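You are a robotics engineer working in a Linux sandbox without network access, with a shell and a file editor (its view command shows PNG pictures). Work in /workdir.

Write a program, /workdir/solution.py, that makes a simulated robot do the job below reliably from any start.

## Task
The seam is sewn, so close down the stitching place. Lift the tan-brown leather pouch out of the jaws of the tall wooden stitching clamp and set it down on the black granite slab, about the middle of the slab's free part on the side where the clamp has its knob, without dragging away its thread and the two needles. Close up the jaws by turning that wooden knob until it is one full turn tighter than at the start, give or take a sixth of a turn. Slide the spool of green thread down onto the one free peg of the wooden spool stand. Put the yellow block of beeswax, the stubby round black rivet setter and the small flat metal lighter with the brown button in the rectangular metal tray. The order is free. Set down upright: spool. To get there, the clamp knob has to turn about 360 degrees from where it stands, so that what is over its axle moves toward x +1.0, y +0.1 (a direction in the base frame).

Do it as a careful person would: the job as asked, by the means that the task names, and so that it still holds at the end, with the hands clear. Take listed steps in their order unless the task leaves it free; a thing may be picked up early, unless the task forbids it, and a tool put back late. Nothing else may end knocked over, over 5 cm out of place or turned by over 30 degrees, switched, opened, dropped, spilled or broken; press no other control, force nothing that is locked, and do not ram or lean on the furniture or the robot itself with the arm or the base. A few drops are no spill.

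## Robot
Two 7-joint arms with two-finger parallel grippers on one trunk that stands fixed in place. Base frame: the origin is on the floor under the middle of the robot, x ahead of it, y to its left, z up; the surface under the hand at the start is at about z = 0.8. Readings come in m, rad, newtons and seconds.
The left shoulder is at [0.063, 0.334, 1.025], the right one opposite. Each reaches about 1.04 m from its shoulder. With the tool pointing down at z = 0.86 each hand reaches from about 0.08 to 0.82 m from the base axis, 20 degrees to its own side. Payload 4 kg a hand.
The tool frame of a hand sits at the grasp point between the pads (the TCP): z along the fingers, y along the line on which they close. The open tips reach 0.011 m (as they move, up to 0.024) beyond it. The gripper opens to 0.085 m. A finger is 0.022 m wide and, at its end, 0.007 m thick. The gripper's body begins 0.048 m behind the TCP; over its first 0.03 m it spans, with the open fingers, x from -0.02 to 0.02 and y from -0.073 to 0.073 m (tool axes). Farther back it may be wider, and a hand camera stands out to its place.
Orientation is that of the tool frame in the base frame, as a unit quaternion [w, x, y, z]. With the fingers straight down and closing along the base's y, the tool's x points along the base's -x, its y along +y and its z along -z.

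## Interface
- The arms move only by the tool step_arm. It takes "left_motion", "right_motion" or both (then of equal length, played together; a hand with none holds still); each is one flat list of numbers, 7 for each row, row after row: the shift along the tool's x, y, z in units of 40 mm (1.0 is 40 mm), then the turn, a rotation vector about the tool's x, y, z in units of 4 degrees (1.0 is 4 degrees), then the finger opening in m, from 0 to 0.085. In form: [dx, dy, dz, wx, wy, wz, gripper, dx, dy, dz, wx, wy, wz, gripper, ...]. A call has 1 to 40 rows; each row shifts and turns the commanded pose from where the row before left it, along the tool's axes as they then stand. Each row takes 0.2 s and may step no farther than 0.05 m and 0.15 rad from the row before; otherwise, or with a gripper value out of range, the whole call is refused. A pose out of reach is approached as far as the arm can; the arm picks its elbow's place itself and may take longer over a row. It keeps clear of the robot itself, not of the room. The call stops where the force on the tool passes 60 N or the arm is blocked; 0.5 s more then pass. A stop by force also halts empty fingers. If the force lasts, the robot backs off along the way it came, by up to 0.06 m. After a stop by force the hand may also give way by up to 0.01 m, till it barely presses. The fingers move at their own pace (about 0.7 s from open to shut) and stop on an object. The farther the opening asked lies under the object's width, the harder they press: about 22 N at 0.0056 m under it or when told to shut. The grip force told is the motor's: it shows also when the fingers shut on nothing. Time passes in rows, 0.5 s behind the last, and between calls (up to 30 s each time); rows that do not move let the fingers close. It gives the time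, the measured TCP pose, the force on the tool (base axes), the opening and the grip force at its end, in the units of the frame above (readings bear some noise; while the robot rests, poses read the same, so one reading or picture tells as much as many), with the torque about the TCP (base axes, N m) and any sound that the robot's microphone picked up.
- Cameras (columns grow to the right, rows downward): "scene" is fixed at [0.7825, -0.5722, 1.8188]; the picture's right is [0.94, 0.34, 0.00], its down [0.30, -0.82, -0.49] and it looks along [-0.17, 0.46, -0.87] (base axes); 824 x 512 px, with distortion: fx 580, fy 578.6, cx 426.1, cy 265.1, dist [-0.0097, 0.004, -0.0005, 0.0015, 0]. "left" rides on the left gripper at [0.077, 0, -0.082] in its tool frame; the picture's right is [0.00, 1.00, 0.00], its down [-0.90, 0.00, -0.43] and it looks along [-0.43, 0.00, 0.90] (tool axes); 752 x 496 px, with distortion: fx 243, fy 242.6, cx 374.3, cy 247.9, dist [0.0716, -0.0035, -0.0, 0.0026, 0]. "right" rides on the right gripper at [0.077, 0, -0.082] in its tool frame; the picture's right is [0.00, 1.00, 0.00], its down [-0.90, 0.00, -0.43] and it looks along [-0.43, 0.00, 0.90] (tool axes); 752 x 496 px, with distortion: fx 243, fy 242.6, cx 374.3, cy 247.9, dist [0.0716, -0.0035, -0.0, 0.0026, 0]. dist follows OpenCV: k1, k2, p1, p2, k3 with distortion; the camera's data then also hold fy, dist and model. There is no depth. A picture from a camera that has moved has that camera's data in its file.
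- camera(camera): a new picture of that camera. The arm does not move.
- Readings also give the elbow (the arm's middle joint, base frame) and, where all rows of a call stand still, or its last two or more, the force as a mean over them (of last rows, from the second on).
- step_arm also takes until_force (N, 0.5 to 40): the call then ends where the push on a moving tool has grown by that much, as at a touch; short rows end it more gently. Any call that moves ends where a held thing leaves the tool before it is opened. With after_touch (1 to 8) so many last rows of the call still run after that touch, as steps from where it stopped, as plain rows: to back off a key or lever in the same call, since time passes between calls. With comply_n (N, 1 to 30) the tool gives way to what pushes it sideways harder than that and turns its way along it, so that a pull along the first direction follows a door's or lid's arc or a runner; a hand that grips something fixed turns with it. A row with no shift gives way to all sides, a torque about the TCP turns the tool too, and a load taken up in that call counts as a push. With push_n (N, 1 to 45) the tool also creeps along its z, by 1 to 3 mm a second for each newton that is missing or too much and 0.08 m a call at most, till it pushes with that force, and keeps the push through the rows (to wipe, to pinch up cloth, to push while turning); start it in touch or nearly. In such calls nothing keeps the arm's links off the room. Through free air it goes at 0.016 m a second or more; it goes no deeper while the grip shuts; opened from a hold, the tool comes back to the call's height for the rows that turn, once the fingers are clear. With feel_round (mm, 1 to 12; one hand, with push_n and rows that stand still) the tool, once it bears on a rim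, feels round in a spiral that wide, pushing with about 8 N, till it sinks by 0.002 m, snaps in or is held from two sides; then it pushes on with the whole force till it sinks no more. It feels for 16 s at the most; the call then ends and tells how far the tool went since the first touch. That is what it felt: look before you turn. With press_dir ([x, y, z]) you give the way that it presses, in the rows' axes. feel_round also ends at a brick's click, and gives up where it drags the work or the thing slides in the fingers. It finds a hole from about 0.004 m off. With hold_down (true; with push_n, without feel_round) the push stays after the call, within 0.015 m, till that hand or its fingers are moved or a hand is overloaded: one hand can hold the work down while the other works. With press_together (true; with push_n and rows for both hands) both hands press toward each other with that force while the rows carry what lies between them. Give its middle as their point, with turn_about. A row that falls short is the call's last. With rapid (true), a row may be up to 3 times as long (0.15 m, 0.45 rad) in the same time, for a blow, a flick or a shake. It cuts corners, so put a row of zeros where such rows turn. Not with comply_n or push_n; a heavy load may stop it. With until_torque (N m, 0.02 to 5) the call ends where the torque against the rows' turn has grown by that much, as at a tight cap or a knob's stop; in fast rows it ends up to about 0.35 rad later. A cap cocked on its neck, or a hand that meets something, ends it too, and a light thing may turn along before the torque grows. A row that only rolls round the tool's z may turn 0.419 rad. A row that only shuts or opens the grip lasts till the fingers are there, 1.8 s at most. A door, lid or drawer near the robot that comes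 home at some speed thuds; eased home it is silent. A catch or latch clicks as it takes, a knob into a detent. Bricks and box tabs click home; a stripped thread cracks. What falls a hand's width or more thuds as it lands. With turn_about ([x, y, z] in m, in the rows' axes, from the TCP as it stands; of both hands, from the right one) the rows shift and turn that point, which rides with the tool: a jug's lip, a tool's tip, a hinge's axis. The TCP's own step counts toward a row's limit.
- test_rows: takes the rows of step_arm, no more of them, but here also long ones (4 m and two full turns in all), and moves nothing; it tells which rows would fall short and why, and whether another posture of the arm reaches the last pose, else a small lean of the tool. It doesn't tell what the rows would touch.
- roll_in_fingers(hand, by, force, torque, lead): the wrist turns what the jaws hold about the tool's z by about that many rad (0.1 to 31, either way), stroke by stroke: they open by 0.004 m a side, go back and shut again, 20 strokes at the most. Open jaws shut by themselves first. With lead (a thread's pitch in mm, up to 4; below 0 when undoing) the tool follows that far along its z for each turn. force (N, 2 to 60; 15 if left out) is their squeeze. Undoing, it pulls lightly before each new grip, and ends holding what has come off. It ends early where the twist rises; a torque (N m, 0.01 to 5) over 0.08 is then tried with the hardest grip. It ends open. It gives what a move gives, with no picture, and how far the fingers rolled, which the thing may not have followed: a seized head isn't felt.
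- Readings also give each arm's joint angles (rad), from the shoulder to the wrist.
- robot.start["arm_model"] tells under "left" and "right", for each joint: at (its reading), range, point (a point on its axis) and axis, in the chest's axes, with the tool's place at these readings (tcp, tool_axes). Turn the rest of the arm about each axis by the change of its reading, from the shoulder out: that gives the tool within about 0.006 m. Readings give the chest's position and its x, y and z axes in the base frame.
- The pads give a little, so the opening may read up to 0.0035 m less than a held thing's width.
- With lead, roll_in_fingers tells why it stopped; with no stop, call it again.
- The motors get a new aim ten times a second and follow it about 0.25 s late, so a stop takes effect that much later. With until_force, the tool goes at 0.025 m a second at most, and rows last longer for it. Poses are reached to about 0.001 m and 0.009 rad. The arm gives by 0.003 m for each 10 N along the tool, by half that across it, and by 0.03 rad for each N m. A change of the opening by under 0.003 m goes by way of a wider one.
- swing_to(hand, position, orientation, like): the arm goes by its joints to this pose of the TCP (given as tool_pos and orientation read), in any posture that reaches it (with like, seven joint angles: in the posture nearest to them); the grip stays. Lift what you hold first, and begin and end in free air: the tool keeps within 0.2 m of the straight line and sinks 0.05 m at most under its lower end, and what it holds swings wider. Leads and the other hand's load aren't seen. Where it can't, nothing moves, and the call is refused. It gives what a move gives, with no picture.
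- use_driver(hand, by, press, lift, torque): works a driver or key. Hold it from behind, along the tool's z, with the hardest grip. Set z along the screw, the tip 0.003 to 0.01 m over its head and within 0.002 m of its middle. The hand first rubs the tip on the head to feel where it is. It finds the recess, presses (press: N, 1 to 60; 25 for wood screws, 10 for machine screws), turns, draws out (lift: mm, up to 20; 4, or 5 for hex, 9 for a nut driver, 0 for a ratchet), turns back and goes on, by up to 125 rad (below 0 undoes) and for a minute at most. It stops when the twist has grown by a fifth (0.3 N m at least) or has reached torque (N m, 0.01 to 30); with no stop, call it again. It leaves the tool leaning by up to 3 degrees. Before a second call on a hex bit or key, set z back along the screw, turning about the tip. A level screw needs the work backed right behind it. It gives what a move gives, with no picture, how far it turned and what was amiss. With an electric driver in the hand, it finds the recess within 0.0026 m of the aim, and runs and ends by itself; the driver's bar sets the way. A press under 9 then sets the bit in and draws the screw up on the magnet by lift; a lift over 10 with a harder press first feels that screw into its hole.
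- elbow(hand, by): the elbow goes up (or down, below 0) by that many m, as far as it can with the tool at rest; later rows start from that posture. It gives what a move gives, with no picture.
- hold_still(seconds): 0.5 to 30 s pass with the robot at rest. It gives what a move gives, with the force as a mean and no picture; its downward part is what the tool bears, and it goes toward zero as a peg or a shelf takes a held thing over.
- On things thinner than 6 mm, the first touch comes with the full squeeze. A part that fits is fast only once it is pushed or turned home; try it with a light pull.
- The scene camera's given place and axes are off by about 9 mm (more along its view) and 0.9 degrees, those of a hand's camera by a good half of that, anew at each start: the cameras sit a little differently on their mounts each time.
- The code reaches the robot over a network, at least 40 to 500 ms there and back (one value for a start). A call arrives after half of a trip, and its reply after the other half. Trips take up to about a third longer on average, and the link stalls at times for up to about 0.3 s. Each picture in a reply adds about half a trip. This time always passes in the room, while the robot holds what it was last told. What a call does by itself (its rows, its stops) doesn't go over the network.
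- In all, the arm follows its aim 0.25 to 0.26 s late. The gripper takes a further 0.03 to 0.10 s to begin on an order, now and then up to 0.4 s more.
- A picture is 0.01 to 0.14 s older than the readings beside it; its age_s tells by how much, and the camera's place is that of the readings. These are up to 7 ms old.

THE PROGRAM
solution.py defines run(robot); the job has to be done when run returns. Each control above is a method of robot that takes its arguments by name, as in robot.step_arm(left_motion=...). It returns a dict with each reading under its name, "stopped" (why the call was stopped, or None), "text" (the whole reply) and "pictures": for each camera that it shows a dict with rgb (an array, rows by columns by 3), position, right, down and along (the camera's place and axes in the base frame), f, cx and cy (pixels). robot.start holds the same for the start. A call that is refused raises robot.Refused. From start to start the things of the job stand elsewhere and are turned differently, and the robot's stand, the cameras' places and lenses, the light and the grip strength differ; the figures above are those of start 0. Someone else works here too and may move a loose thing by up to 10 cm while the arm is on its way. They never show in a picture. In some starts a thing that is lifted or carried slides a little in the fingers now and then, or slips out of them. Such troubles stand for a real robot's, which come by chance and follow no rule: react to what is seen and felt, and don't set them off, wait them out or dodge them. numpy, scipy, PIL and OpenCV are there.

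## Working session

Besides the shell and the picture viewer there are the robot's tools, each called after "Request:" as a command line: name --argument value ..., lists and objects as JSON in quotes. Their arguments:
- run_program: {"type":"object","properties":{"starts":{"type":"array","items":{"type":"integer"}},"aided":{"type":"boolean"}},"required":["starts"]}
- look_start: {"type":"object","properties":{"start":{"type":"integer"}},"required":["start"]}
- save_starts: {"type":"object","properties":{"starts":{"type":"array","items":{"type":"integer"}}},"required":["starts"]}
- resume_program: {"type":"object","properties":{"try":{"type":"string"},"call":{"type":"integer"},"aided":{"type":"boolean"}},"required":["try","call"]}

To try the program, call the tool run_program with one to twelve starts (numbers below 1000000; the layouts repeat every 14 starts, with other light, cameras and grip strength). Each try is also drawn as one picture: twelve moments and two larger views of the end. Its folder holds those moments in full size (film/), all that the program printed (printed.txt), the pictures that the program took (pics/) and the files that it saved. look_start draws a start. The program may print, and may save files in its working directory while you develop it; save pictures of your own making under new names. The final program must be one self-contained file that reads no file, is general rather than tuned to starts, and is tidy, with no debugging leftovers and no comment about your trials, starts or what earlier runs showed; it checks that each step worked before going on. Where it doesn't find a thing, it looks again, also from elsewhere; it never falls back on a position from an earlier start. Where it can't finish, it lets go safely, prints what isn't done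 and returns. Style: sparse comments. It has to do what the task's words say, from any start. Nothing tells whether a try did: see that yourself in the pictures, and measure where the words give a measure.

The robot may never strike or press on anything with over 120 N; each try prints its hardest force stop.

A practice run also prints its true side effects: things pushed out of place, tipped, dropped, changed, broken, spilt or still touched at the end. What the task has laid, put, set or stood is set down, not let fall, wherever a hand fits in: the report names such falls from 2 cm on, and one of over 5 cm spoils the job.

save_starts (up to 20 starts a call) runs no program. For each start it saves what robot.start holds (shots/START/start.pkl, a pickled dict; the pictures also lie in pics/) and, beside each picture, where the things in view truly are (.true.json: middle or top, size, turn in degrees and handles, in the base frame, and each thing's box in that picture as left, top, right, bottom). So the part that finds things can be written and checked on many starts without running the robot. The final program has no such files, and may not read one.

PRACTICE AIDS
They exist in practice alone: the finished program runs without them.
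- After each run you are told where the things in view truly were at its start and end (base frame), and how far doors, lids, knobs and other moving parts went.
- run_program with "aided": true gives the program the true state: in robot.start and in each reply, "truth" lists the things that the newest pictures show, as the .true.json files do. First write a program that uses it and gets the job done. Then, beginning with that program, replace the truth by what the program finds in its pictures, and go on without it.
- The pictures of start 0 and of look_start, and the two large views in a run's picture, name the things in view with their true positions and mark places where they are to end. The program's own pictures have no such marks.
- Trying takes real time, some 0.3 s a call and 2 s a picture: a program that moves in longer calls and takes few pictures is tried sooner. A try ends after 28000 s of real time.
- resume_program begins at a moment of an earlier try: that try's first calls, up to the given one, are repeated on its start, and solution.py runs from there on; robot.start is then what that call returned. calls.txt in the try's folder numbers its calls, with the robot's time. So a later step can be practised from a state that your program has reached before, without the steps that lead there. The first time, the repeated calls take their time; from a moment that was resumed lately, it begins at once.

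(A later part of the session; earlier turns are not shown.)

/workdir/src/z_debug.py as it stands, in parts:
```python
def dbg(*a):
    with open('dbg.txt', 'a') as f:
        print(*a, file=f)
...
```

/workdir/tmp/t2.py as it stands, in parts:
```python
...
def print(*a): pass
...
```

View /workdir/runs/014_start9/film.png

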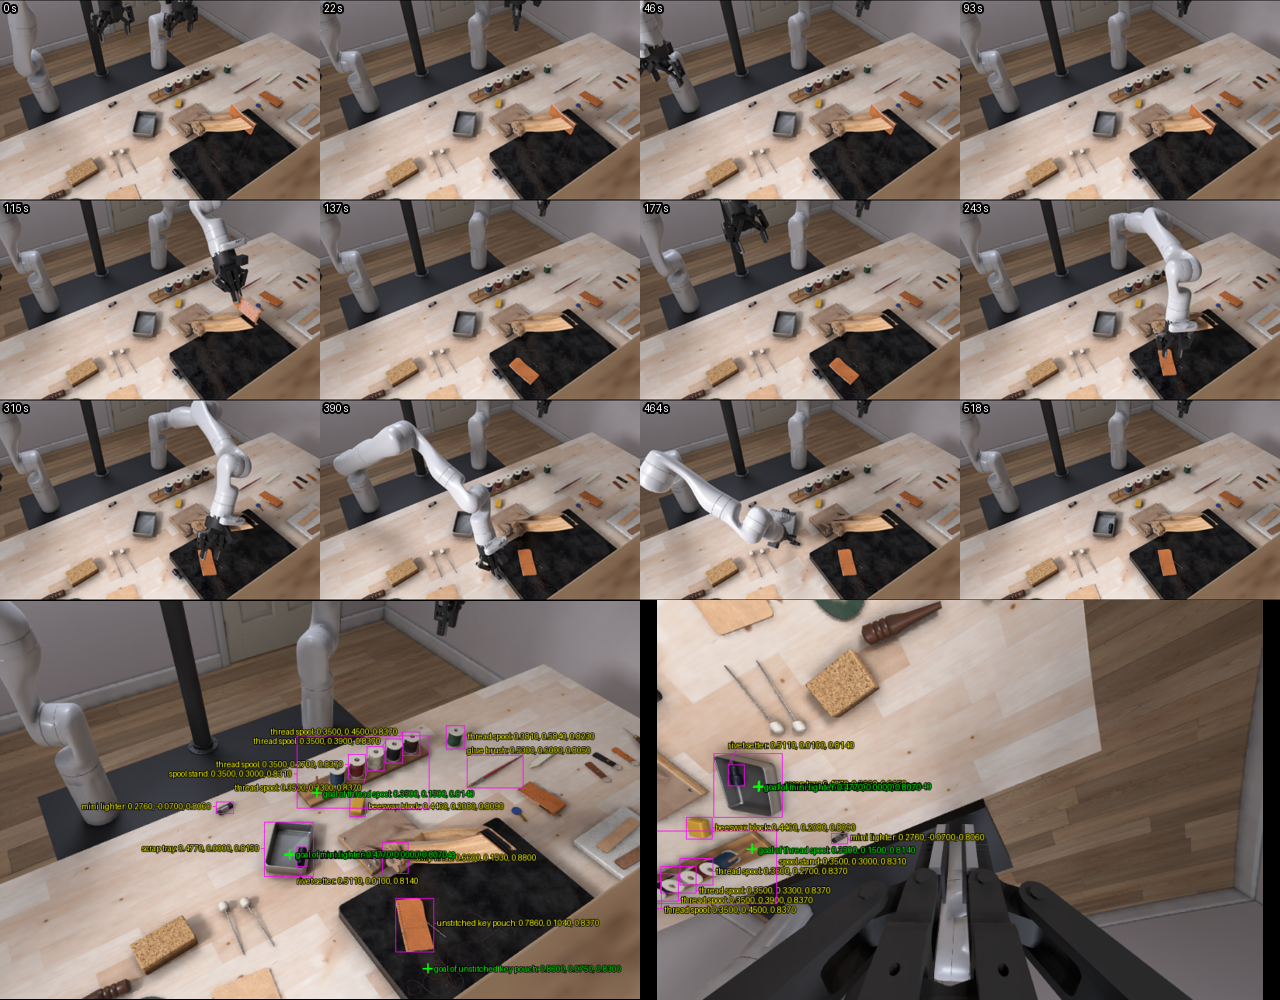

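```bash
cd /workdir; for s in 0 2 6; do echo "=== $s"; grep -v -E '^\s+\[pic|star|stroke|noway' runs/014_start$s/dbg.txt | cut -c1-170 | uniq | awk '!seen[$0]++' | head -70; done
```

```text
=== 0
## find the clamp and the slab
  tray 0.93 [-0.0017 -0.4751  0.    ]
  find setter [(0.68, [0.856, -0.213, 0.8105], 4, 0), (0.49, [0.6359, -0.2446, 0.8105], 11, 0)]
  find lighter [(0.6, [0.6367, -0.2441, 0.8115], 189, 0), (0.37, [0.758, 0.6855, 0.8115], -177, 0)]
  find wax [(0.87, [0.6478, 0.224, 0.8135], -83, 0), (0.32, [0.6501, 0.2005, 0.8135], 96, 0)]
  find spool [(0.74, [0.5438, 0.3498, 0.8475], 0, 0), (0.21, [1.1299, -0.4578, 0.8475], 0, 0)]
level 0.8004998149724402 knob [ 0.7606 -0.0455  0.8805] 3.7 peg [ 0.4506 -0.0491  0.8145] tray [ 0.5483 -0.3751  0.8155]
## lay the pouch on the slab
  pouch plan right 45 36 0
  face [-0.42  1.16  1.44]
  seam 0.93 [ 0.0031 -0.0016  0.    ]
  pouch grip 0.0037 [-0.8  0.2  0.1]
  DROP pouch [ 0.909 -0.128  0.966] 0
!! Trouble('the held thing left the tool') 
  find pouch [(0.98, [0.9979, -0.1774, 0.8395], 42, 0), (0.24, [1.0406, -0.1398, 0.8395], -90, 0)]
  find pouch [(0.7, [0.9972, -0.1782, 0.8395], 41, 0), (0.21, [1.0398, -0.1399, 0.8395], -91, 0)]
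  find setter [(0.0, [0.8912, -0.217, 0.8105], -100, 0)]
!! Trouble('no room to grip the pouch') 
  find pouch [(0.98, [0.9981, -0.1776, 0.8395], 41, 0), (0.24, [1.0407, -0.1399, 0.8395], -89, 0)]
  find pouch [(0.69, [0.9971, -0.1783, 0.8395], 41, 0), (0.22, [1.0395, -0.1401, 0.8395], -91, 0)]
  find setter [(0.0, [0.8885, -0.2205, 0.8105], -103, 0)]
  find pouch [(0.97, [0.9979, -0.1777, 0.8395], 42, 0), (0.25, [1.0404, -0.1398, 0.8395], -89, 0)]
  find pouch [(0.69, [0.997, -0.178, 0.8395], 41, 0), (0.21, [1.0394, -0.1402, 0.8395], -90, 0)]
  find setter [(0.0, [0.8711, -0.207, 0.8105], -136, 0), (0.0, [0.8882, -0.2177, 0.8105], -96, 0)]
## turn the knob
## put the spool on its peg
  find spool [(0.79, [0.544, 0.349, 0.8475], 0, 0), (0.12, [0.4298, 0.3452, 0.8475], 0, 0)]
  take spool left [0.544  0.349  0.8359] [ 0. -0.  0.] -2 0.057
  again 0.06 [-0.0101 -0.0127  0.    ] 0
  find spool [(0.51, [0.5668, 0.4092, 0.8475], 0, 0), (0.11, [0.5181, 0.2671, 0.8475], 0, 0)]
  find spool [(0.88, [0.5675, 0.4099, 0.8475], 0, 0), (0.16, [0.6476, 0.3147, 0.8475], 0, 0)]
  find spool [(0.79, [0.5677, 0.4097, 0.8475], 0, 0), (0.12, [0.5932, 0.3779, 0.8475], 0, 0)]
  take spool left [0.5677 0.4097 0.8359] [ 0. -0.  0.] 6 0.057
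  again 0.71 [0.0007 0.0001 0.    ] 0
  grip False [ 0.0004 -0.0004 -0.0008] 0.0409 [ 0.2  0.3 -0.5]
  DROP spool [0.63  0.256 0.901] 55
  find spool [(0.64, [0.6253, 0.2597, 0.8225], 21, 1), (0.21, [0.7122, 0.3578, 0.8225], 0, 1)]
  find wax [(0.64, [0.6498, 0.2201, 0.8135], 97, 0), (0.36, [0.6481, 0.2405, 0.8135], -84, 0)]
!! Trouble('no room to grip the spool') 
  find spool [(0.61, [0.6255, 0.2596, 0.8225], 24, 1), (0.17, [0.5244, 0.2556, 0.8225], 14, 1)]
  find wax [(0.88, [0.6505, 0.2186, 0.8135], 98, 0), (0.39, [0.6533, 0.1976, 0.8135], -82, 0)]
  find spool [(0.62, [0.6261, 0.2598, 0.8225], 24, 1), (0.17, [0.5251, 0.2558, 0.8225], 14, 1)]
  find wax [(0.88, [0.6506, 0.2187, 0.8135], 98, 0), (0.36, [0.6536, 0.1961, 0.8135], -82, 0)]
## put the wax in the tray
  find wax [(0.88, [0.6501, 0.2194, 0.8135], 97, 0), (0.32, [0.648, 0.2412, 0.8135], -84, 0)]
  find spool [(0.69, [0.626, 0.26, 0.8225], 24, 1), (0.2, [0.7128, 0.3516, 0.8225], 0, 1)]
  take wax left [0.6501 0.2194 0.8263] [ 0. -0.  0.] -72 0.046
  again 0.85 [ 0.0002 -0.0037  0.    ] 1
  grip False [-0.0001  0.0003  0.0013] 0.0301 [ 0.   0.9 -0.2]
  relay wax
  DROP wax [ 0.551 -0.058  0.885] 50
  find wax [(0.94, [0.5503, -0.0993, 0.8135], 101, 0), (0.6, [0.5548, -0.0967, 0.8255], -79, 1)]
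  find wax [(0.95, [0.5503, -0.0992, 0.8135], 101, 0), (0.61, [0.5539, -0.0986, 0.8255], -78, 1)]
  take wax right [ 0.5503 -0.0992  0.8263] [ 0.  0. -0.] 76 0.046
  again 0.87 [-0.0005  0.001   0.    ] 0
  grip False [-0.0004 -0.0011  0.001 ] 0.0299 [ 0.1 -1.5  0. ]
  tray 0.84 [-0.0021 -0.0011  0.    ]
  spot [ 0.028  0.012 -0.002] 0.004 90 tray [ 0.5462 -0.3763  0.8155] -89.0
  down True [-0.0004  0.0001  0.0047] 0.0299 [-0.9 -0.3  0.5]
  tray 0.77 [0. 0. 0.]
  in tray wax 0.67 [0.027 0.011]
## put the lighter in the tray
  find lighter [(0.77, [0.6367, -0.244, 0.8115], -170, 0), (0.38, [0.6647, -0.2393, 0.8115], 10, 0)]
  take lighter right [ 0.6407 -0.2433  0.8269] [ 0. -0.  0.] 1 0.0305
  again 0.56 [ 0.0005 -0.0004  0.    ] -1
  grip False [-0.0002 -0.0004 -0.0005] 0.0148 [ 0.   0.2 -1. ]
  DROP lighter [ 0.64  -0.244  0.885] 0
  tray 0.44 [0.004  0.0009 0.    ]
  find lighter [(0.71, [0.623, -0.1983, 0.8115], -178, 0), (0.61, [0.6236, -0.2001, 0.8115], 187, 1)]
  find lighter [(0.73, [0.6232, -0.1959, 0.8115], 183, 0), (0.44, [0.6235, -0.1979, 0.8115], -166, 1)]
=== 2
## find the clamp and the slab
  tray 0.89 [-0.2992 -0.3941  0.    ]
  find setter [(0.74, [0.7061, -0.1634, 0.8102], 4, 0), (0.43, [0.1677, 0.3803, 0.8102], -83, 0)]
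  find lighter [(0.67, [0.3241, -0.0637, 0.8112], 188, 0), (0.39, [0.3522, -0.0602, 0.8112], 7, 0)]
  find wax [(0.87, [0.4457, 0.229, 0.8132], -7, 0), (0.28, [1.0781, 0.6705, 0.8132], 0, 0)]
  find spool [(0.81, [0.3847, 0.1091, 0.8472], 0, 0), (0.21, [1.0026, -0.4205, 0.8472], 0, 0)]
level 0.8002398786289635 knob [0.611  0.0034 0.8802] 3.4 peg [ 0.3018 -0.0001  0.8142] tray [ 0.2508 -0.2941  0.8152]
## lay the pouch on the slab
  pouch plan right 45 42 0
  face [-0.44  1.13  1.37]
  seam 0.94 [ 0.0021 -0.0001  0.    ]
  pouch grip 0.0035 [-0.8  2.2  0. ]
  DROP pouch [ 0.744 -0.06   1.102] 0
!! Trouble('the held thing left the tool') 
  find pouch [(1.01, [0.7795, -0.0245, 0.8392], -23, 0), (0.28, [0.7321, -0.0032, 0.8392], -26, 0)]
  find pouch [(0.83, [0.7786, -0.0235, 0.8392], -23, 0), (0.18, [0.7316, 0.0, 0.8392], -29, 0)]
  find setter [(0.0, [0.5921, -0.053, 0.8102], -84, 0), (0.0, [0.5921, -0.0834, 0.8102], -80, 0)]
!! Trouble('no room to grip the pouch') 
  find pouch [(1.01, [0.7791, -0.0244, 0.8392], -23, 0), (0.26, [0.8281, -0.0444, 0.8392], -21, 0)]
  find pouch [(0.83, [0.7788, -0.0232, 0.8392], -23, 0), (0.17, [0.8316, -0.0405, 0.8392], -13, 0)]
  find setter [(0.0, [0.5921, -0.053, 0.8102], -92, 0), (0.0, [0.616, -0.052, 0.8102], -27, 0)]
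  find pouch [(1.01, [0.7788, -0.0242, 0.8392], -23, 0), (0.26, [0.8281, -0.0452, 0.8392], -21, 0)]
  find pouch [(0.83, [0.7784, -0.0235, 0.8392], -23, 0), (0.19, [0.8313, -0.0409, 0.8392], -14, 0)]
  find setter [(0.0, [0.5921, -0.056, 0.8102], -61, 0), (0.0, [0.5921, -0.0834, 0.8102], -69, 0)]
## turn the knob
## put the spool on its peg
  find spool [(0.83, [0.3703, 0.166, 0.8472], 0, 0), (0.12, [0.3644, 0.0077, 0.8472], 0, 0)]
  find spool [(0.94, [0.3705, 0.1666, 0.8472], 0, 0), (0.14, [0.3641, 0.2574, 0.8472], 0, 0)]
  find wax [(0.61, [0.4432, 0.2279, 0.8132], -4, 0), (0.32, [0.4202, 0.2286, 0.8132], 0, 0)]
  take spool left [0.3705 0.1666 0.8356] [ 0. -0.  0.] 14 0.057
  again 0.85 [ 0.0004 -0.0004  0.    ] 0
  grip False [-0.0004 -0.0002  0.0001] 0.0391 [0.2 0.1 0. ]
  DROP spool [0.431 0.054 0.901] 55
  find spool [(0.68, [0.419, 0.0773, 0.8222], 25, 1), (0.32, [0.542, 0.0516, 0.8391], -2, 1)]
  find spool [(0.71, [0.4184, 0.0775, 0.8222], 24, 1), (0.17, [0.4607, 0.1309, 0.8222], -2, 1)]
  find wax [(0.65, [0.4449, 0.2239, 0.8132], -5, 0), (0.17, [0.4237, 0.2243, 0.8132], 29, 0)]
!! Trouble('no room to grip the spool') 
  find spool [(0.72, [0.4171, 0.0767, 0.8222], 24, 1), (0.47, [0.3268, -0.0061, 0.8362], 1, 1)]
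  find wax [(0.65, [0.4449, 0.2235, 0.8132], -5, 0), (0.17, [0.4674, 0.2273, 0.8132], 29, 0)]
  find spool [(0.72, [0.4183, 0.0774, 0.8222], 24, 1), (0.47, [0.3264, -0.0062, 0.8362], 1, 1)]
  find wax [(0.64, [0.4447, 0.2234, 0.8132], -5, 0), (0.17, [0.4674, 0.2276, 0.8132], 29, 0)]
## put the wax in the tray
  find wax [(0.87, [0.4455, 0.2291, 0.8132], -6, 0), (0.26, [0.4672, 0.2262, 0.8132], -9, 0)]
  find spool [(0.47, [0.4133, 0.078, 0.8222], -74, 1), (0.28, [0.4441, 0.1106, 0.8391], -47, 1)]
  take wax left [0.4455 0.2291 0.8261] [ 0. -0.  0.] 9 0.046
  again 0.85 [ 0.0018 -0.0006  0.    ] 0
  grip False [0.0006 0.001  0.0017] 0.0299 [-0.5  1.   0.7]
  DROP wax [ 0.342 -0.043  0.89 ] 0
  find wax [(0.76, [0.3523, -0.05, 0.8132], -21, 0), (0.75, [0.3478, -0.0545, 0.8272], -19, 0)]
  find wax [(0.75, [0.352, -0.0529, 0.8132], -11, 0), (0.72, [0.3507, -0.0521, 0.8272], -10, 0)]
  find lighter [(0.41, [0.3236, -0.0644, 0.8112], 187, 0), (0.25, [0.2939, -0.0833, 0.8112], 17, 0)]
  find spool [(0.28, [0.32, -0.0204, 0.8362], -87, 1), (0.27, [0.4523, -0.022, 0.8391], 4, 1)]
!! Trouble('no room to grip the wax') 
  find wax [(0.75, [0.3518, -0.0526, 0.8132], -12, 0), (0.73, [0.3505, -0.0521, 0.8272], -9, 0)]
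  find lighter [(0.41, [0.3232, -0.0639, 0.8112], -173, 0), (0.24, [0.2954, -0.0595, 0.8112], -68, 0)]
  find spool [(0.28, [0.32, -0.0211, 0.8362], -87, 1), (0.24, [0.4518, -0.0224, 0.8391], 4, 1)]
  find wax [(0.75, [0.3518, -0.0527, 0.8132], -12, 0), (0.73, [0.3505, -0.052, 0.8272], -10, 0)]
  find lighter [(0.41, [0.3233, -0.0639, 0.8112], -173, 0), (0.24, [0.2954, -0.0595, 0.8112], -68, 0)]
  find spool [(0.29, [0.3198, -0.0215, 0.8362], -90, 1), (0.24, [0.452, -0.0225, 0.8391], 4, 1)]
## put the lighter in the tray
  find lighter [(0.46, [0.3237, -0.0647, 0.8112], 188, 0), (0.23, [0.2964, -0.0599, 0.8112], -70, 0)]
  find lighter [(0.46, [0.3236, -0.0647, 0.8112], 188, 0), (0.24, [0.4936, -0.2676, 0.8112], 97, 0)]
  find lighter [(0.32, [0.3239, -0.0651, 0.8112], -175, 0), (0.29, [0.0016, -0.447, 0.8112], -1, 0)]
  find lighter [(0.39, [0.3239, -0.0668, 0.8112], -175, 0), (0.33, [1.1256, 0.6103, 0.8112], -151, 0)]
!! Trouble('the lighter is nowhere to be seen') 
  tray 1.02 [-0.0008  0.0003  0.    ]
  in tray lighter 0.33 [ 0.062 -0.024]
  in tray lighter 0.31 [ 0.042 -0.041]
  in tray lighter 0.29 [-0.048 -0.007]
  in tray lighter 0.28 [-0.046 -0.039]
=== 6
## find the clamp and the slab
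  tray 0.94 [-0.2155 -0.16    0.    ]
  find setter [(0.73, [0.7555, 0.0874, 0.8097], 4, 0), (0.48, [0.4639, -0.1385, 0.8097], 21, 0)]
  find lighter [(0.61, [0.4635, -0.1414, 0.8107], 12, 0), (0.3, [0.204, -0.4339, 0.8107], 87, 0)]
  find wax [(0.82, [0.5881, 0.5518, 0.8127], 12, 0), (0.26, [0.5695, 0.5451, 0.8127], 29, 0)]
  find spool [(0.62, [0.4526, 0.6708, 0.8467], 0, 0), (0.26, [1.1223, -0.2681, 0.8467], 0, 0)]
level 0.799740745419611 knob [0.6587 0.2542 0.8797] 3.2 peg [0.3507 0.2493 0.8137] tray [ 0.3345 -0.06    0.8147]
## lay the pouch on the slab
  pouch plan left 45 42 0
  face [-0.36  1.01  1.32]
  seam 0.96 [-0.0002  0.0008  0.    ]
  pouch grip 0.0035 [ 0.  -0.9  0.7]
  DROP pouch [0.8   0.182 1.034] 0
!! Trouble('the held thing left the tool') 
  find pouch [(0.67, [0.8425, 0.227, 0.8387], -21, 0), (0.32, [0.8923, 0.2099, 0.8387], -16, 0)]
  find pouch [(0.79, [0.8413, 0.2263, 0.8387], -21, 0), (0.32, [0.892, 0.21, 0.8387], -15, 0)]
!! Trouble('no room to grip the pouch') 
  find pouch [(0.67, [0.8426, 0.2268, 0.8387], -21, 0), (0.33, [0.8923, 0.2098, 0.8387], -16, 0)]
  find pouch [(0.79, [0.8415, 0.2263, 0.8387], -21, 0), (0.34, [0.8921, 0.2101, 0.8387], -14, 0)]
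  find pouch [(0.69, [0.8426, 0.2265, 0.8387], -21, 0), (0.33, [0.8923, 0.2098, 0.8387], -16, 0)]
  find pouch [(0.79, [0.8412, 0.2264, 0.8387], -21, 0), (0.32, [0.8921, 0.2101, 0.8387], -15, 0)]
## turn the knob
## put the spool on its peg
  find spool [(0.75, [0.453, 0.6707, 0.8467], 0, 0), (0.12, [0.5405, 0.6295, 0.8467], 0, 0)]
  take spool left [0.453  0.6707 0.8351] [ 0. -0.  0.] 4 0.057
  again 0.65 [ 0.     -0.0002  0.    ] 0
  grip False [ 0.001  -0.0005  0.0005] 0.0398 [-0.8  0.4  1.7]
  DROP spool [0.465 0.445 0.906] 55
  find spool [(0.41, [0.4683, 0.4417, 0.8467], 0, 0), (0.22, [0.4662, 0.4408, 0.8217], 94, 1)]
  find spool [(0.82, [0.4692, 0.4427, 0.8467], 0, 0), (0.26, [0.5706, 0.3713, 0.8392], -1, 1)]
  find spool [(0.83, [0.4694, 0.4425, 0.8467], 0, 0), (0.45, [0.512, 0.3682, 0.8392], 4, 1)]
  take spool left [0.4694 0.4425 0.8351] [ 0. -0.  0.] 0 0.057
  again 0.69 [-0.0005 -0.0001  0.    ] 0
  grip False [-0.0015  0.0008 -0.0014] 0.0405 [0.3 0.2 0.3]
  stand [-0.0008  0.0007  0.    ] [0.3499 0.2499 0.8137] 62
  down True [0.0004 0.0005 0.    ] 0.0405 [-0.8  0.4  0.4]
  seated 0.76 [0.0007 0.0008 0.    ]
## put the wax in the tray
  find wax [(0.9, [0.5886, 0.5519, 0.8127], 12, 0), (0.28, [0.5656, 0.5476, 0.8127], 11, 0)]
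  take wax left [0.5886 0.5519 0.8256] [ 0. -0.  0.] -10 0.046
  again 0.77 [0.0011 0.0003 0.    ] 0
  grip False [-0.0006  0.0002  0.    ] 0.0302 [ 0.  -0.7  0.5]
  DROP wax [0.421 0.21  0.889] 50
  find wax [(0.89, [0.4536, 0.2227, 0.8127], 23, 0), (0.57, [0.4529, 0.2191, 0.8247], 22, 1)]
  find wax [(0.9, [0.4538, 0.2227, 0.8127], 23, 0), (0.58, [0.4548, 0.2198, 0.8247], 22, 1)]
  take wax right [0.4538 0.2227 0.8256] [ 0. -0.  0.] -32 0.046
  again 0.79 [0.0011 0.0005 0.    ] 0
  grip False [ 0.0003  0.     -0.0001] 0.03 [-0.6 -0.4 -0.1]
  tray 1.03 [ 0.0008 -0.0008  0.    ]
  spot [ 0.028  0.012 -0.002] 0.004 90 tray [ 0.3353 -0.0608  0.8147] -57.4
  down True [ 0.0004 -0.001   0.    ] 0.03 [-0.2 -0.6  1. ]
  tray 1.02 [-0.0005 -0.0005  0.    ]
  in tray wax 0.65 [0.03  0.013]
## put the lighter in the tray
  find lighter [(0.74, [0.4645, -0.1429, 0.8107], 14, 0), (0.36, [0.4372, -0.1497, 0.8107], -166, 0)]
  take lighter right [ 0.4607 -0.1438  0.8261] [ 0. -0.  0.] -12 0.0305
  again 0.66 [ 0.0006 -0.      0.    ] 1
  grip False [0.0009 0.0009 0.0021] 0.0145 [ 1.3  0.2 -0.8]
  DROP lighter [ 0.43  -0.136  0.886] 0
  tray 1.01 [0.0001 0.001  0.    ]
  in tray lighter 0.46 [0.054 0.021]
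  in tray lighter 0.39 [-0.061 -0.021]
  in tray lighter 0.36 [-0.041 -0.041]
  in tray lighter 0.34 [ 0.04  -0.036]
  in tray lighter 0.45 [0.055 0.021]
  in tray lighter 0.36 [ 0.04  -0.037]
  in tray lighter 0.33 [-0.04 -0.04]
  in tray lighter 0.26 [-0.064 -0.026]
  tray 1.01 [ 0.0002 -0.0006  0.    ]
  find lighter [(0.8, [0.4269, -0.1027, 0.8107], 69, 1), (0.62, [0.4287, -0.1034, 0.8107], 62, 0)]
```

```bash
cd /workdir; cat tmp/t2.py | head -60; cat tmp/t12.py; cat tmp/sub.py
```

```text
exec(open('tmp/lib.py').read())
import builtins
real=builtins.print
def print(*a): pass
class Fake:
    class Refused(Exception): pass
    def __init__(s,n): s.start=pickle.load(open(f'/workdir/shots/{n}/start.pkl','rb'))
def world(n):
    r=RUNS[n]; cf=f'/workdir/tmp/bench_{n}.pkl'
    job=Job(Fake(n))
    if os.path.exists(cf): job.bench=pickle.load(open(cf,'rb'))
    else:
        d,V=data(r); b=job.bench; b.level=d['level']; b.fill_in(d['survey'])
        for k in RESTS: b.find_loose(k,d['survey'])
        b.rests={}; pickle.dump(b,open(cf,'wb'))
    job.bench.rests={k:RESTS[k][0] for k in RESTS}
    return job
if __name__=='__main__':
  for n in range(14):
    job=world(n); b=job.bench; out=[]
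    s=b.loose['setter']
    if not job.grasps('setter',job.arms): s.centre-=s.axes[:,1]*0.018*np.sign(s.axes[1,1]); out.append('roll')
    for name in ('spool','wax','lighter','setter'):
        t=time.time(); place=job.peg_pose if name=='spool' else job.tray_pose
        g=job.choose(name,[place] if name=='spool' else [functools.partial(place,least=0.002),place],job.arms)
        if g is None: out.append(f'{name} NONE({len(job.grasps(name,job.arms))})'); continue
        held=b.loose.pop(name).seen_from(g.p,g.R); p,R=place(g.arm,held,g.width)
        o=f"{name} {g.arm.side[0]} w{g.width*1000:.0f} t{np.linalg.norm(g.arm.twist(g.p,g.R)[0])/DEG:.0f} tw{g.arm.twist(p,R)[1]/DEG:.0f}"
        if name!='spool':
            b.stowed[name]=held.carried_by(p,R).seen_from(b.tray.centre,b.tray.axes)
            o+=f" {(b.stowed[name].centre[:2]*1000).round().astype(int).tolist()} y{b.stowed[name].yaw/DEG:.0f} r{job.dbg_room*1000:.1f}"
        out.append(o+f" {time.time()-t:.0f}s")
    real(n,' | '.join(out),flush=True)
    pouch=b.clamp.part((0.1473, 0.0345, 0.18), POUCH)
    arm,p,R,down=job.pouch_plan(pouch, sorted(job.arms, key=lambda a: apart(a.shoulder, b.clamp.centre - EY * 0.1)))
    real('    pouch',arm.side,np.round(arm.twist(*down)[0]/DEG),(job.pouch_goal()-b.clamp.centre).round(3), job.room(arm,p - R[:, 2] * 0.07 - EY * 0.06, rot(UP * 28 * DEG) @ R,opening=0.04).round(3))
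# kinematic dry run of the routes for every layout
__name__='x'
exec(open('tmp/t2.py').read())
import sys
for n in range(14):
    job=world(n); b=job.bench; b.fallen=set(); out=[]; t0=time.time(); hi=[]
    for a in job.arms:
        a.aim=a.home; a.p,a.R=a.home
        def path(poses,a=a,**k):
            a.aim=poses[-1]; a.p,a.R=a.aim
            if a.load: hi.append(round(max(p[2] for p,R in poses)-0.8,3))
        a.path=path; a.look=lambda:None; a.unwind=lambda:None
    s=b.loose['setter']
    if not job.grasps('setter',job.arms): s.centre-=s.axes[:,1]*0.018*np.sign(s.axes[1,1])
    try:
        pouch=b.clamp.part((0.1473, 0.0345, 0.18), POUCH)
        arm,p,R,down=job.pouch_plan(pouch,job.nearest(b.clamp.centre-EY*0.1)); arm.width=0.04
        job.travel(arm,p - R[:, 2] * 0.07 - EY * 0.06, rot(UP * 28 * DEG) @ R); arm.path([(down[0]+UP*0.08-EY*0.05,down[1])]); arm.width=0.085
        job.look_at(job.pouch_goal(),0.3)
        arm=next(a for a in job.arms if all(a.posture(*job.knob_pose(-5*DEG, back)) for back in (0, 0.08)))
        job.travel(arm,*job.knob_pose(-5*DEG,0.075)); arm.path([job.knob_pose(-5*DEG,0.09)]); job.travel(arm,*arm.home)
        for name in ('spool','wax','lighter','setter'):
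            place=job.peg_pose if name=='spool' else job.tray_pose
            g=job.choose(name,[place] if name=='spool' else [functools.partial(place,least=0.002),place],job.arms)
            if g is None: out.append(name+' relay'); continue
            arm=g.arm; job.look_at(b.loose[name].centre,0.17,arm,g.R); arm.width=g.opening
            job.travel(arm,g.p+UP*(min(b.rests[name].size[2],0.034)+0.012),g.R)
            held=job.held_box(name,g.p,g.R); del b.loose[name]; arm.load=Load(name,held,g.width,None); arm.width=g.width; arm.path([(g.p+UP*0.04,g.R)]); hi.clear()
            p,R=place(arm,held,g.width)
            if name!='spool': job.look_at(b.tray.centre,0.16,arm,R)
            job.travel(arm,p+UP*(0.068 if name=='spool' else 0.045),R); arm.load=None; arm.path([(p+UP*0.06,R)]); out.append(f'{name} {hi}')
            if name!='spool': b.stowed[name]=held.carried_by(p,R).seen_from(b.tray.centre,b.tray.axes); job.look_at(b.tray.centre,0.16,arm,R)
            else: b.free_peg=None
    except Trouble as e: out.append(repr(e))
    real(n,*out,round(time.time()-t0),flush=True)
def sub(f,a,b,n=1):
    f='/workdir/src/'+f if '/' not in f else f
    s=open(f).read(); assert s.count(a)==n,(f,a,s.count(a)); open(f,'w').write(s.replace(a,b))
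def cut(f,a,b,new):
    f='/workdir/src/'+f
    s=open(f).read(); i=s.index(a); j=s.index(b,i+1) if b else len(s); open(f,'w').write(s[:i]+new+s[j:])
```

```bash
cd /workdir; cat > tmp/ev.py <<'E'
import glob,re,sys,ast,numpy as np
for f in sorted(glob.glob('runs/*/dbg.txt')):
    if len(sys.argv)>1 and not any(a in f for a in sys.argv[1:]): continue
    first={}; ev=[]; taken=set()
    for l in open(f):
        m=re.match(r'\s+find (\w+) (\[.*\])',l)
        if m:
            try: c=ast.literal_eval(m[2])[0]
            except Exception: continue
            n=m[1]
            if c[0]<0.5 or n in taken or n=='pouch': continue
            p=np.array(c[1][:2])
            if n in first and np.linalg.norm(p-first[n])>0.02: ev.append(f'{n} moved {np.linalg.norm(p-first[n]):.3f}')
            first[n]=p
        m=re.match(r'\s+take (\w+)',l)
        if m: cur=m[1]
        if l.startswith('  grip'): taken.add(cur)
        if l.startswith('!!'): ev.append(l[3:60].strip())
    print(f.split('/')[1],ev[:6])
E
python tmp/ev.py 007 008 009 010 011 012 013
```

```text
008_start3 []
009_start14 ['no clear way for the right arm', 'the tray is not where it was', 'the tray is not where it was', 'the tray is not where it was', 'the setter is out of reach', 'the setter is out of reach']
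009_start17 ['the tray is not where it was', 'the setter is out of reach']
009_start25 ['the left arm stopped: it fell short', 'the left arm stopped: it fell short', 'the setter is out of reach', 'the setter is out of reach']
010_start28 ['the tray is not where it was', 'the tray is not where it was', 'the tray is not where it was']
010_start29 []
010_start30 []
010_start32 []
010_start34 []
010_start36 []
010_start37 ['no clear way for the left arm', 'no clear way for the left arm', 'no clear way for the left arm']
010_start39 ['the tray is not where it was', 'the tray is not where it was', 'the tray is not where it was']
011_start42 ['the setter is not seen in the tray', 'the setter is nowhere to be seen', 'the setter is nowhere to be seen']
011_start43 ['the setter is not seen in the tray', 'the setter is nowhere to be seen']
011_start44 []
011_start45 ['no clear way for the right arm', 'no clear way for the right arm', 'no clear way for the right arm']
011_start47 []
011_start48 []
011_start49 ['the setter is not seen in the tray']
011_start51 ['the setter is not seen in the tray', 'the setter is nowhere to be seen', 'the setter is nowhere to be seen']
011_start52 ['the lighter is not seen in the tray', 'the setter is not seen in the tray', 'the setter is nowhere to be seen', 'the setter is nowhere to be seen']
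011_start53 []
011_start54 []
011_start55 []
013_start1 ["Trouble('the held thing left the tool')", "Trouble('the held thing left the tool')", "Trouble('the held thing left the tool')", "Trouble('the held thing left the tool')", "Trouble('the held thing left the tool')"]
013_start12 ["Trouble('the held thing left the tool')", "Trouble('the right arm stopped: stopped in row 1 (right h", "Trouble('the right arm stopped: stopped in row 1 (right h", "Trouble('no hold on the pouch')", "Trouble('the held thing left the tool')", "Trouble('the held thing left the tool')"]
013_start45 ["Trouble('the held thing left the tool')", "Trouble('no hold on the pouch')", "Trouble('the held thing left the tool')", "Trouble('the held thing left the tool')", "Trouble('the held thing left the tool')", "Trouble('the held thing left the tool')"]
013_start5 ["Trouble('the held thing left the tool')", "Trouble('the held thing left the tool')", "Trouble('the held thing left the tool')", "Trouble('the held thing left the tool')", "Trouble('the held thing left the tool')", "Trouble('the setter is nowhere to be seen')"]
013_start6 ["Trouble('the held thing left the tool')", "Trouble('no room to grip the pouch')", "Trouble('no room to grip the pouch')", "Trouble('no room to grip the pouch')", 'spool moved 0.096', "Trouble('the left arm stopped: stopped in row 15 (left ha"]
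013_start9 ["Trouble('the held thing left the tool')", "Trouble('no hold on the pouch')", "Trouble('no hold on the pouch')", "Trouble('no hold on the pouch')", "Trouble('the held thing left the tool')", "Trouble('no hold on the spool')"]
```

```bash
cd /workdir; grep -E 'find (spool|wax)' runs/011_start42/dbg.txt runs/011_start44/dbg.txt runs/013_start6/dbg.txt | cut -c1-170 | head -24; python tmp/ev.py 014; cat runs/014_start0/printed.txt | tail -20; ls runs/007_start0 runs/007_start2 2>&1 | head -20
```

```text
runs/011_start42/dbg.txt:  find wax [(0.87, [0.6461, 0.224], -83), (0.31, [0.6491, 0.2005], -83)]
runs/011_start42/dbg.txt:  find spool [(0.76, [0.5425, 0.3494], 0), (0.19, [1.126, -0.4561], 0)]
runs/011_start42/dbg.txt:  find spool [(0.78, [0.5429, 0.3489], 0), (0.1, [0.5215, 0.263], 0)]
runs/011_start42/dbg.txt:  find wax [(0.93, [0.6486, 0.2235], -83), (0.37, [0.6456, 0.2465], -83)]
runs/011_start44/dbg.txt:  find wax [(0.86, [0.4454, 0.2308], -7), (0.29, [1.0798, 0.6753], 1)]
runs/011_start44/dbg.txt:  find spool [(0.79, [0.3843, 0.1109], 0), (0.19, [1.1114, 0.1644], 0)]
runs/011_start44/dbg.txt:  find spool [(0.89, [0.384, 0.1103], 0), (0.1, [0.3833, 0.1367], 0)]
runs/011_start44/dbg.txt:  find wax [(0.68, [0.4446, 0.2275], -4), (0.21, [0.4679, 0.2293], 20)]
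runs/011_start44/dbg.txt:  find wax [(0.89, [0.4449, 0.2303], -6), (0.27, [0.4221, 0.2313], 0)]
runs/013_start6/dbg.txt:  find wax [(0.81, [0.5875, 0.5515, 0.813], 13, 0), (0.26, [0.5695, 0.5447, 0.813], 29, 0)]
runs/013_start6/dbg.txt:  find spool [(0.62, [0.452, 0.6706, 0.847], 0, 0), (0.25, [1.1242, -0.2686, 0.847], 0, 0)]
runs/013_start6/dbg.txt:  find spool [(0.75, [0.4524, 0.671, 0.847], 0, 0), (0.12, [0.5374, 0.6286, 0.847], 0, 0)]
runs/013_start6/dbg.txt:  find spool [(0.11, [0.4924, 0.6558, 0.847], 0, 0), (0.1, [0.4189, 0.557, 0.847], 0, 0)]
runs/013_start6/dbg.txt:  find spool [(0.72, [0.4875, 0.7605, 0.847], 0, 0), (0.16, [0.611, 0.6694, 0.847], 0, 0)]
runs/013_start6/dbg.txt:  find spool [(0.66, [0.4872, 0.7612, 0.847], 0, 0), (0.15, [0.5473, 0.6508, 0.847], 0, 0)]
runs/013_start6/dbg.txt:  find spool [(0.27, [0.4922, 0.375, 0.8388], 94, 1), (0.11, [0.4799, 0.2554, 0.822], -85, 1)]
runs/013_start6/dbg.txt:  find spool [(0.77, [0.4348, 0.4772, 0.847], 0, 0), (0.34, [0.2122, 0.4133, 0.822], -94, 1)]
runs/013_start6/dbg.txt:  find spool [(0.83, [0.4352, 0.4776, 0.847], 0, 0), (0.34, [0.5046, 0.3795, 0.8388], -82, 1)]
runs/013_start6/dbg.txt:  find wax [(0.89, [0.5887, 0.5523, 0.813], 12, 0), (0.27, [0.565, 0.5481, 0.813], 11, 0)]
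runs/013_start6/dbg.txt:  find wax [(0.63, [0.3034, 0.0311, 0.845], -64, 2), (0.54, [0.3164, 0.0529, 0.813], 22, 0)]
runs/013_start6/dbg.txt:  find wax [(0.87, [0.3156, 0.0573, 0.813], 27, 0), (0.54, [0.3139, 0.0572, 0.825], 16, 1)]
runs/013_start6/dbg.txt:  find wax [(0.81, [0.316, 0.0566, 0.813], 26, 0), (0.54, [0.314, 0.0596, 0.825], 22, 1)]
014_start0 ["Trouble('the held thing left the tool')", "Trouble('no room to grip the pouch')", "Trouble('no room to grip the pouch')", "Trouble('no room to grip the pouch')", 'spool moved 0.064', "Trouble('the held thing left the tool')"]
014_start11 ["Trouble('the held thing left the tool')", "Trouble('the held thing left the tool')", "Trouble('the held thing left the tool')", "Trouble('the held thing left the tool')", "Trouble('the held thing left the tool')"]
014_start2 ["Trouble('the held thing left the tool')", "Trouble('no room to grip the pouch')", "Trouble('no room to grip the pouch')", "Trouble('no room to grip the pouch')", 'spool moved 0.059', "Trouble('the held thing left the tool')"]
014_start6 ["Trouble('the held thing left the tool')", "Trouble('no room to grip the pouch')", "Trouble('no room to grip the pouch')", "Trouble('no room to grip the pouch')", "Trouble('the held thing left the tool')", "Trouble('the held thing left the tool')"]
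014_start9 ["Trouble('the held thing left the tool')", "Trouble('the left arm stopped: stopped in row 4 (left han", "Trouble('the left arm stopped: stopped in row 4 (left han", "Trouble('the left arm stopped: stopped in row 3 (left han", "Trouble('the left arm stopped: stopped in row 3 (left han", "Trouble('the left arm stopped: stopped in row 4 (left han"]
While trying to lay the pouch on the slab: the held thing left the tool
While trying to lay the pouch on the slab: no room to grip the pouch
While trying to lay the pouch on the slab: no room to grip the pouch
While trying to lay the pouch on the slab: no room to grip the pouch
Not done: lay the pouch on the slab
While trying to put the spool on its peg: the held thing left the tool
While trying to put the spool on its peg: no room to grip the spool
While trying to put the spool on its peg: no room to grip the spool
While trying to put the spool on its peg: no room to grip the spool
Not done: put the spool on its peg
While trying to put the wax in the tray: the held thing left the tool
While trying to put the lighter in the tray: the held thing left the tool
While trying to put the setter in the tray: the held thing left the tool
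While trying to put the setter in the tray: no hold on the setter
While trying to put the setter in the tray: no hold on the setter
While trying to put the setter in the tray: no hold on the setter
Not done: put the setter in the tray
ls: cannot access 'runs/007_start0': No such file or directory
runs/007_start2:
calls.txt
data.pkl
film
film.png
pics
printed.txt
solution.py
```

```bash
cd /workdir; awk '/## put the setter/{f=1} f' runs/014_start0/dbg.txt | cut -c1-150 | head -64
```

```text
## put the setter in the tray
    [pic 51 right]
  find setter [(0.72, [0.8553, -0.2128, 0.8105], 5, 0), (0.35, [0.8342, -0.2152, 0.8105], 186, 0)]
  find pouch [(0.0, [0.88, -0.295, 0.8095], -100, 0), (0.0, [0.943, -0.295, 0.8095], -100, 0)]
  roll right 22 [ 0.0003  0.0003 -0.0012] [ 0.5 -0.8 -0.1]
  rolled [ 0.0003 -0.0095 -0.001 ] [ 0.7 -0.2  1.9]
    [pic 52 right]
  find setter [(0.7, [0.8553, -0.2169, 0.8105], 5, 0), (0.33, [0.8339, -0.2193, 0.8105], 185, 0)]
  find pouch [(0.0, [0.88, -0.295, 0.8095], -100, 0), (0.0, [0.943, -0.295, 0.8095], -100, 0)]
  roll right 22 [-0.0007 -0.0003 -0.001 ] [-0.6  0.3  0. ]
  rolled [ 0.0001 -0.0175 -0.001 ] [ 0.8 -0.7  2.4]
    [pic 53 right]
  find setter [(0.76, [0.8548, -0.2246, 0.8105], 5, 0), (0.36, [0.8335, -0.227, 0.8105], 188, 0)]
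  find pouch [(0.0, [0.88, -0.295, 0.8095], -100, 0), (0.0, [0.943, -0.295, 0.8095], -100, 0)]
  roll right 22 [-0.0001 -0.0005 -0.001 ] [-0.5  0.3  0.7]
  rolled [ 0.0015 -0.0225 -0.0016] [-0.1 -0.4  1.7]
    [pic 54 right]
  find setter [(0.76, [0.8553, -0.2355, 0.8105], 5, 0), (0.38, [0.8339, -0.2371, 0.8105], 184, 0)]
  find pouch [(0.0, [0.88, -0.295, 0.8095], -100, 0), (0.0, [0.943, -0.295, 0.8095], -100, 0)]
  take setter right [ 0.8407 -0.2367  0.8292] [  2. -22.   0.] -2 0.035500000000000004
    [pic 55 right]
  again 0.76 [-0.0005 -0.0002  0.    ] 0
  grip False [-0.0007  0.0002 -0.0014] 0.0192 [-0.2 -0.2  0.1]
  DROP setter [ 0.648 -0.31   0.885] 0
!! Trouble('the held thing left the tool') 
## put the setter in the tray
    [pic 56 right]
  tray 1.02 [-0.0001 -0.      0.    ]
  in tray setter 0.53 [0.001 0.005]
  in tray setter 0.49 [-0.032 -0.037]
  in tray setter 0.48 [0.056 0.017]
  in tray setter 0.46 [ 0.039 -0.039]
    [pic 57 right]
  tray 0.75 [0.0012 0.0007 0.    ]
  find setter [(0.7, [0.6361, -0.3099, 0.8105], 1, 0), (0.3, [0.6146, -0.3105, 0.8105], -181, 0)]
    [pic 58 right]
  find setter [(0.55, [0.6343, -0.3061, 0.8105], -176, 0), (0.25, [0.6498, -0.3253, 0.8105], 85, 0)]
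    [pic 59 right]
  find setter [(0.73, [0.6359, -0.3094, 0.8105], 1, 0), (0.33, [0.6148, -0.3099, 0.8105], -180, 0)]
    [pic 60 right]
  find setter [(0.55, [0.6341, -0.3061, 0.8105], -176, 0), (0.25, [0.6497, -0.3251, 0.8105], 85, 0)]
    [pic 61 right]
  find setter [(0.73, [0.6357, -0.3096, 0.8105], 1, 0), (0.33, [0.6146, -0.31, 0.8105], -180, 0)]
    [pic 62 right]
  find setter [(0.54, [0.6342, -0.3056, 0.8105], -175, 0), (0.26, [0.6499, -0.3247, 0.8105], 85, 0)]
    [pic 63 right]
  find setter [(0.73, [0.6357, -0.3096, 0.8105], 1, 0), (0.33, [0.6146, -0.3099, 0.8105], -179, 0)]
    [pic 64 right]
  find setter [(0.55, [0.6343, -0.3061, 0.8105], -176, 0), (0.26, [0.6138, -0.3122, 0.8105], -172, 0)]
    [pic 65 right]
  find setter [(0.73, [0.6357, -0.3098, 0.8105], 1, 0), (0.33, [0.6147, -0.3103, 0.8105], -179, 0)]
    [pic 66 right]
  find setter [(0.55, [0.6342, -0.3062, 0.8105], -176, 0), (0.25, [0.6497, -0.3254, 0.8105], 85, 0)]
    [pic 67 right]
  find setter [(0.73, [0.6358, -0.3094, 0.8105], 1, 0), (0.33, [0.6146, -0.3098, 0.8105], -180, 0)]
    [pic 68 right]
  find setter [(0.54, [0.633, -0.3038, 0.8105], -168, 0), (0.26, [0.6497, -0.3248, 0.8105], 86, 0)]
    [pic 69 right]
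  find setter [(0.73, [0.6356, -0.3096, 0.8105], 1, 0), (0.33, [0.6145, -0.31, 0.8105], -180, 0)]
!! Trouble('no hold on the setter') 
## put the setter in the tray
    [pic 70 right]
  find setter [(0.55, [0.6343, -0.3059, 0.8105], -176, 0), (0.26, [0.6499, -0.3247, 0.8105], 85, 0)]
    [pic 71 right]
```

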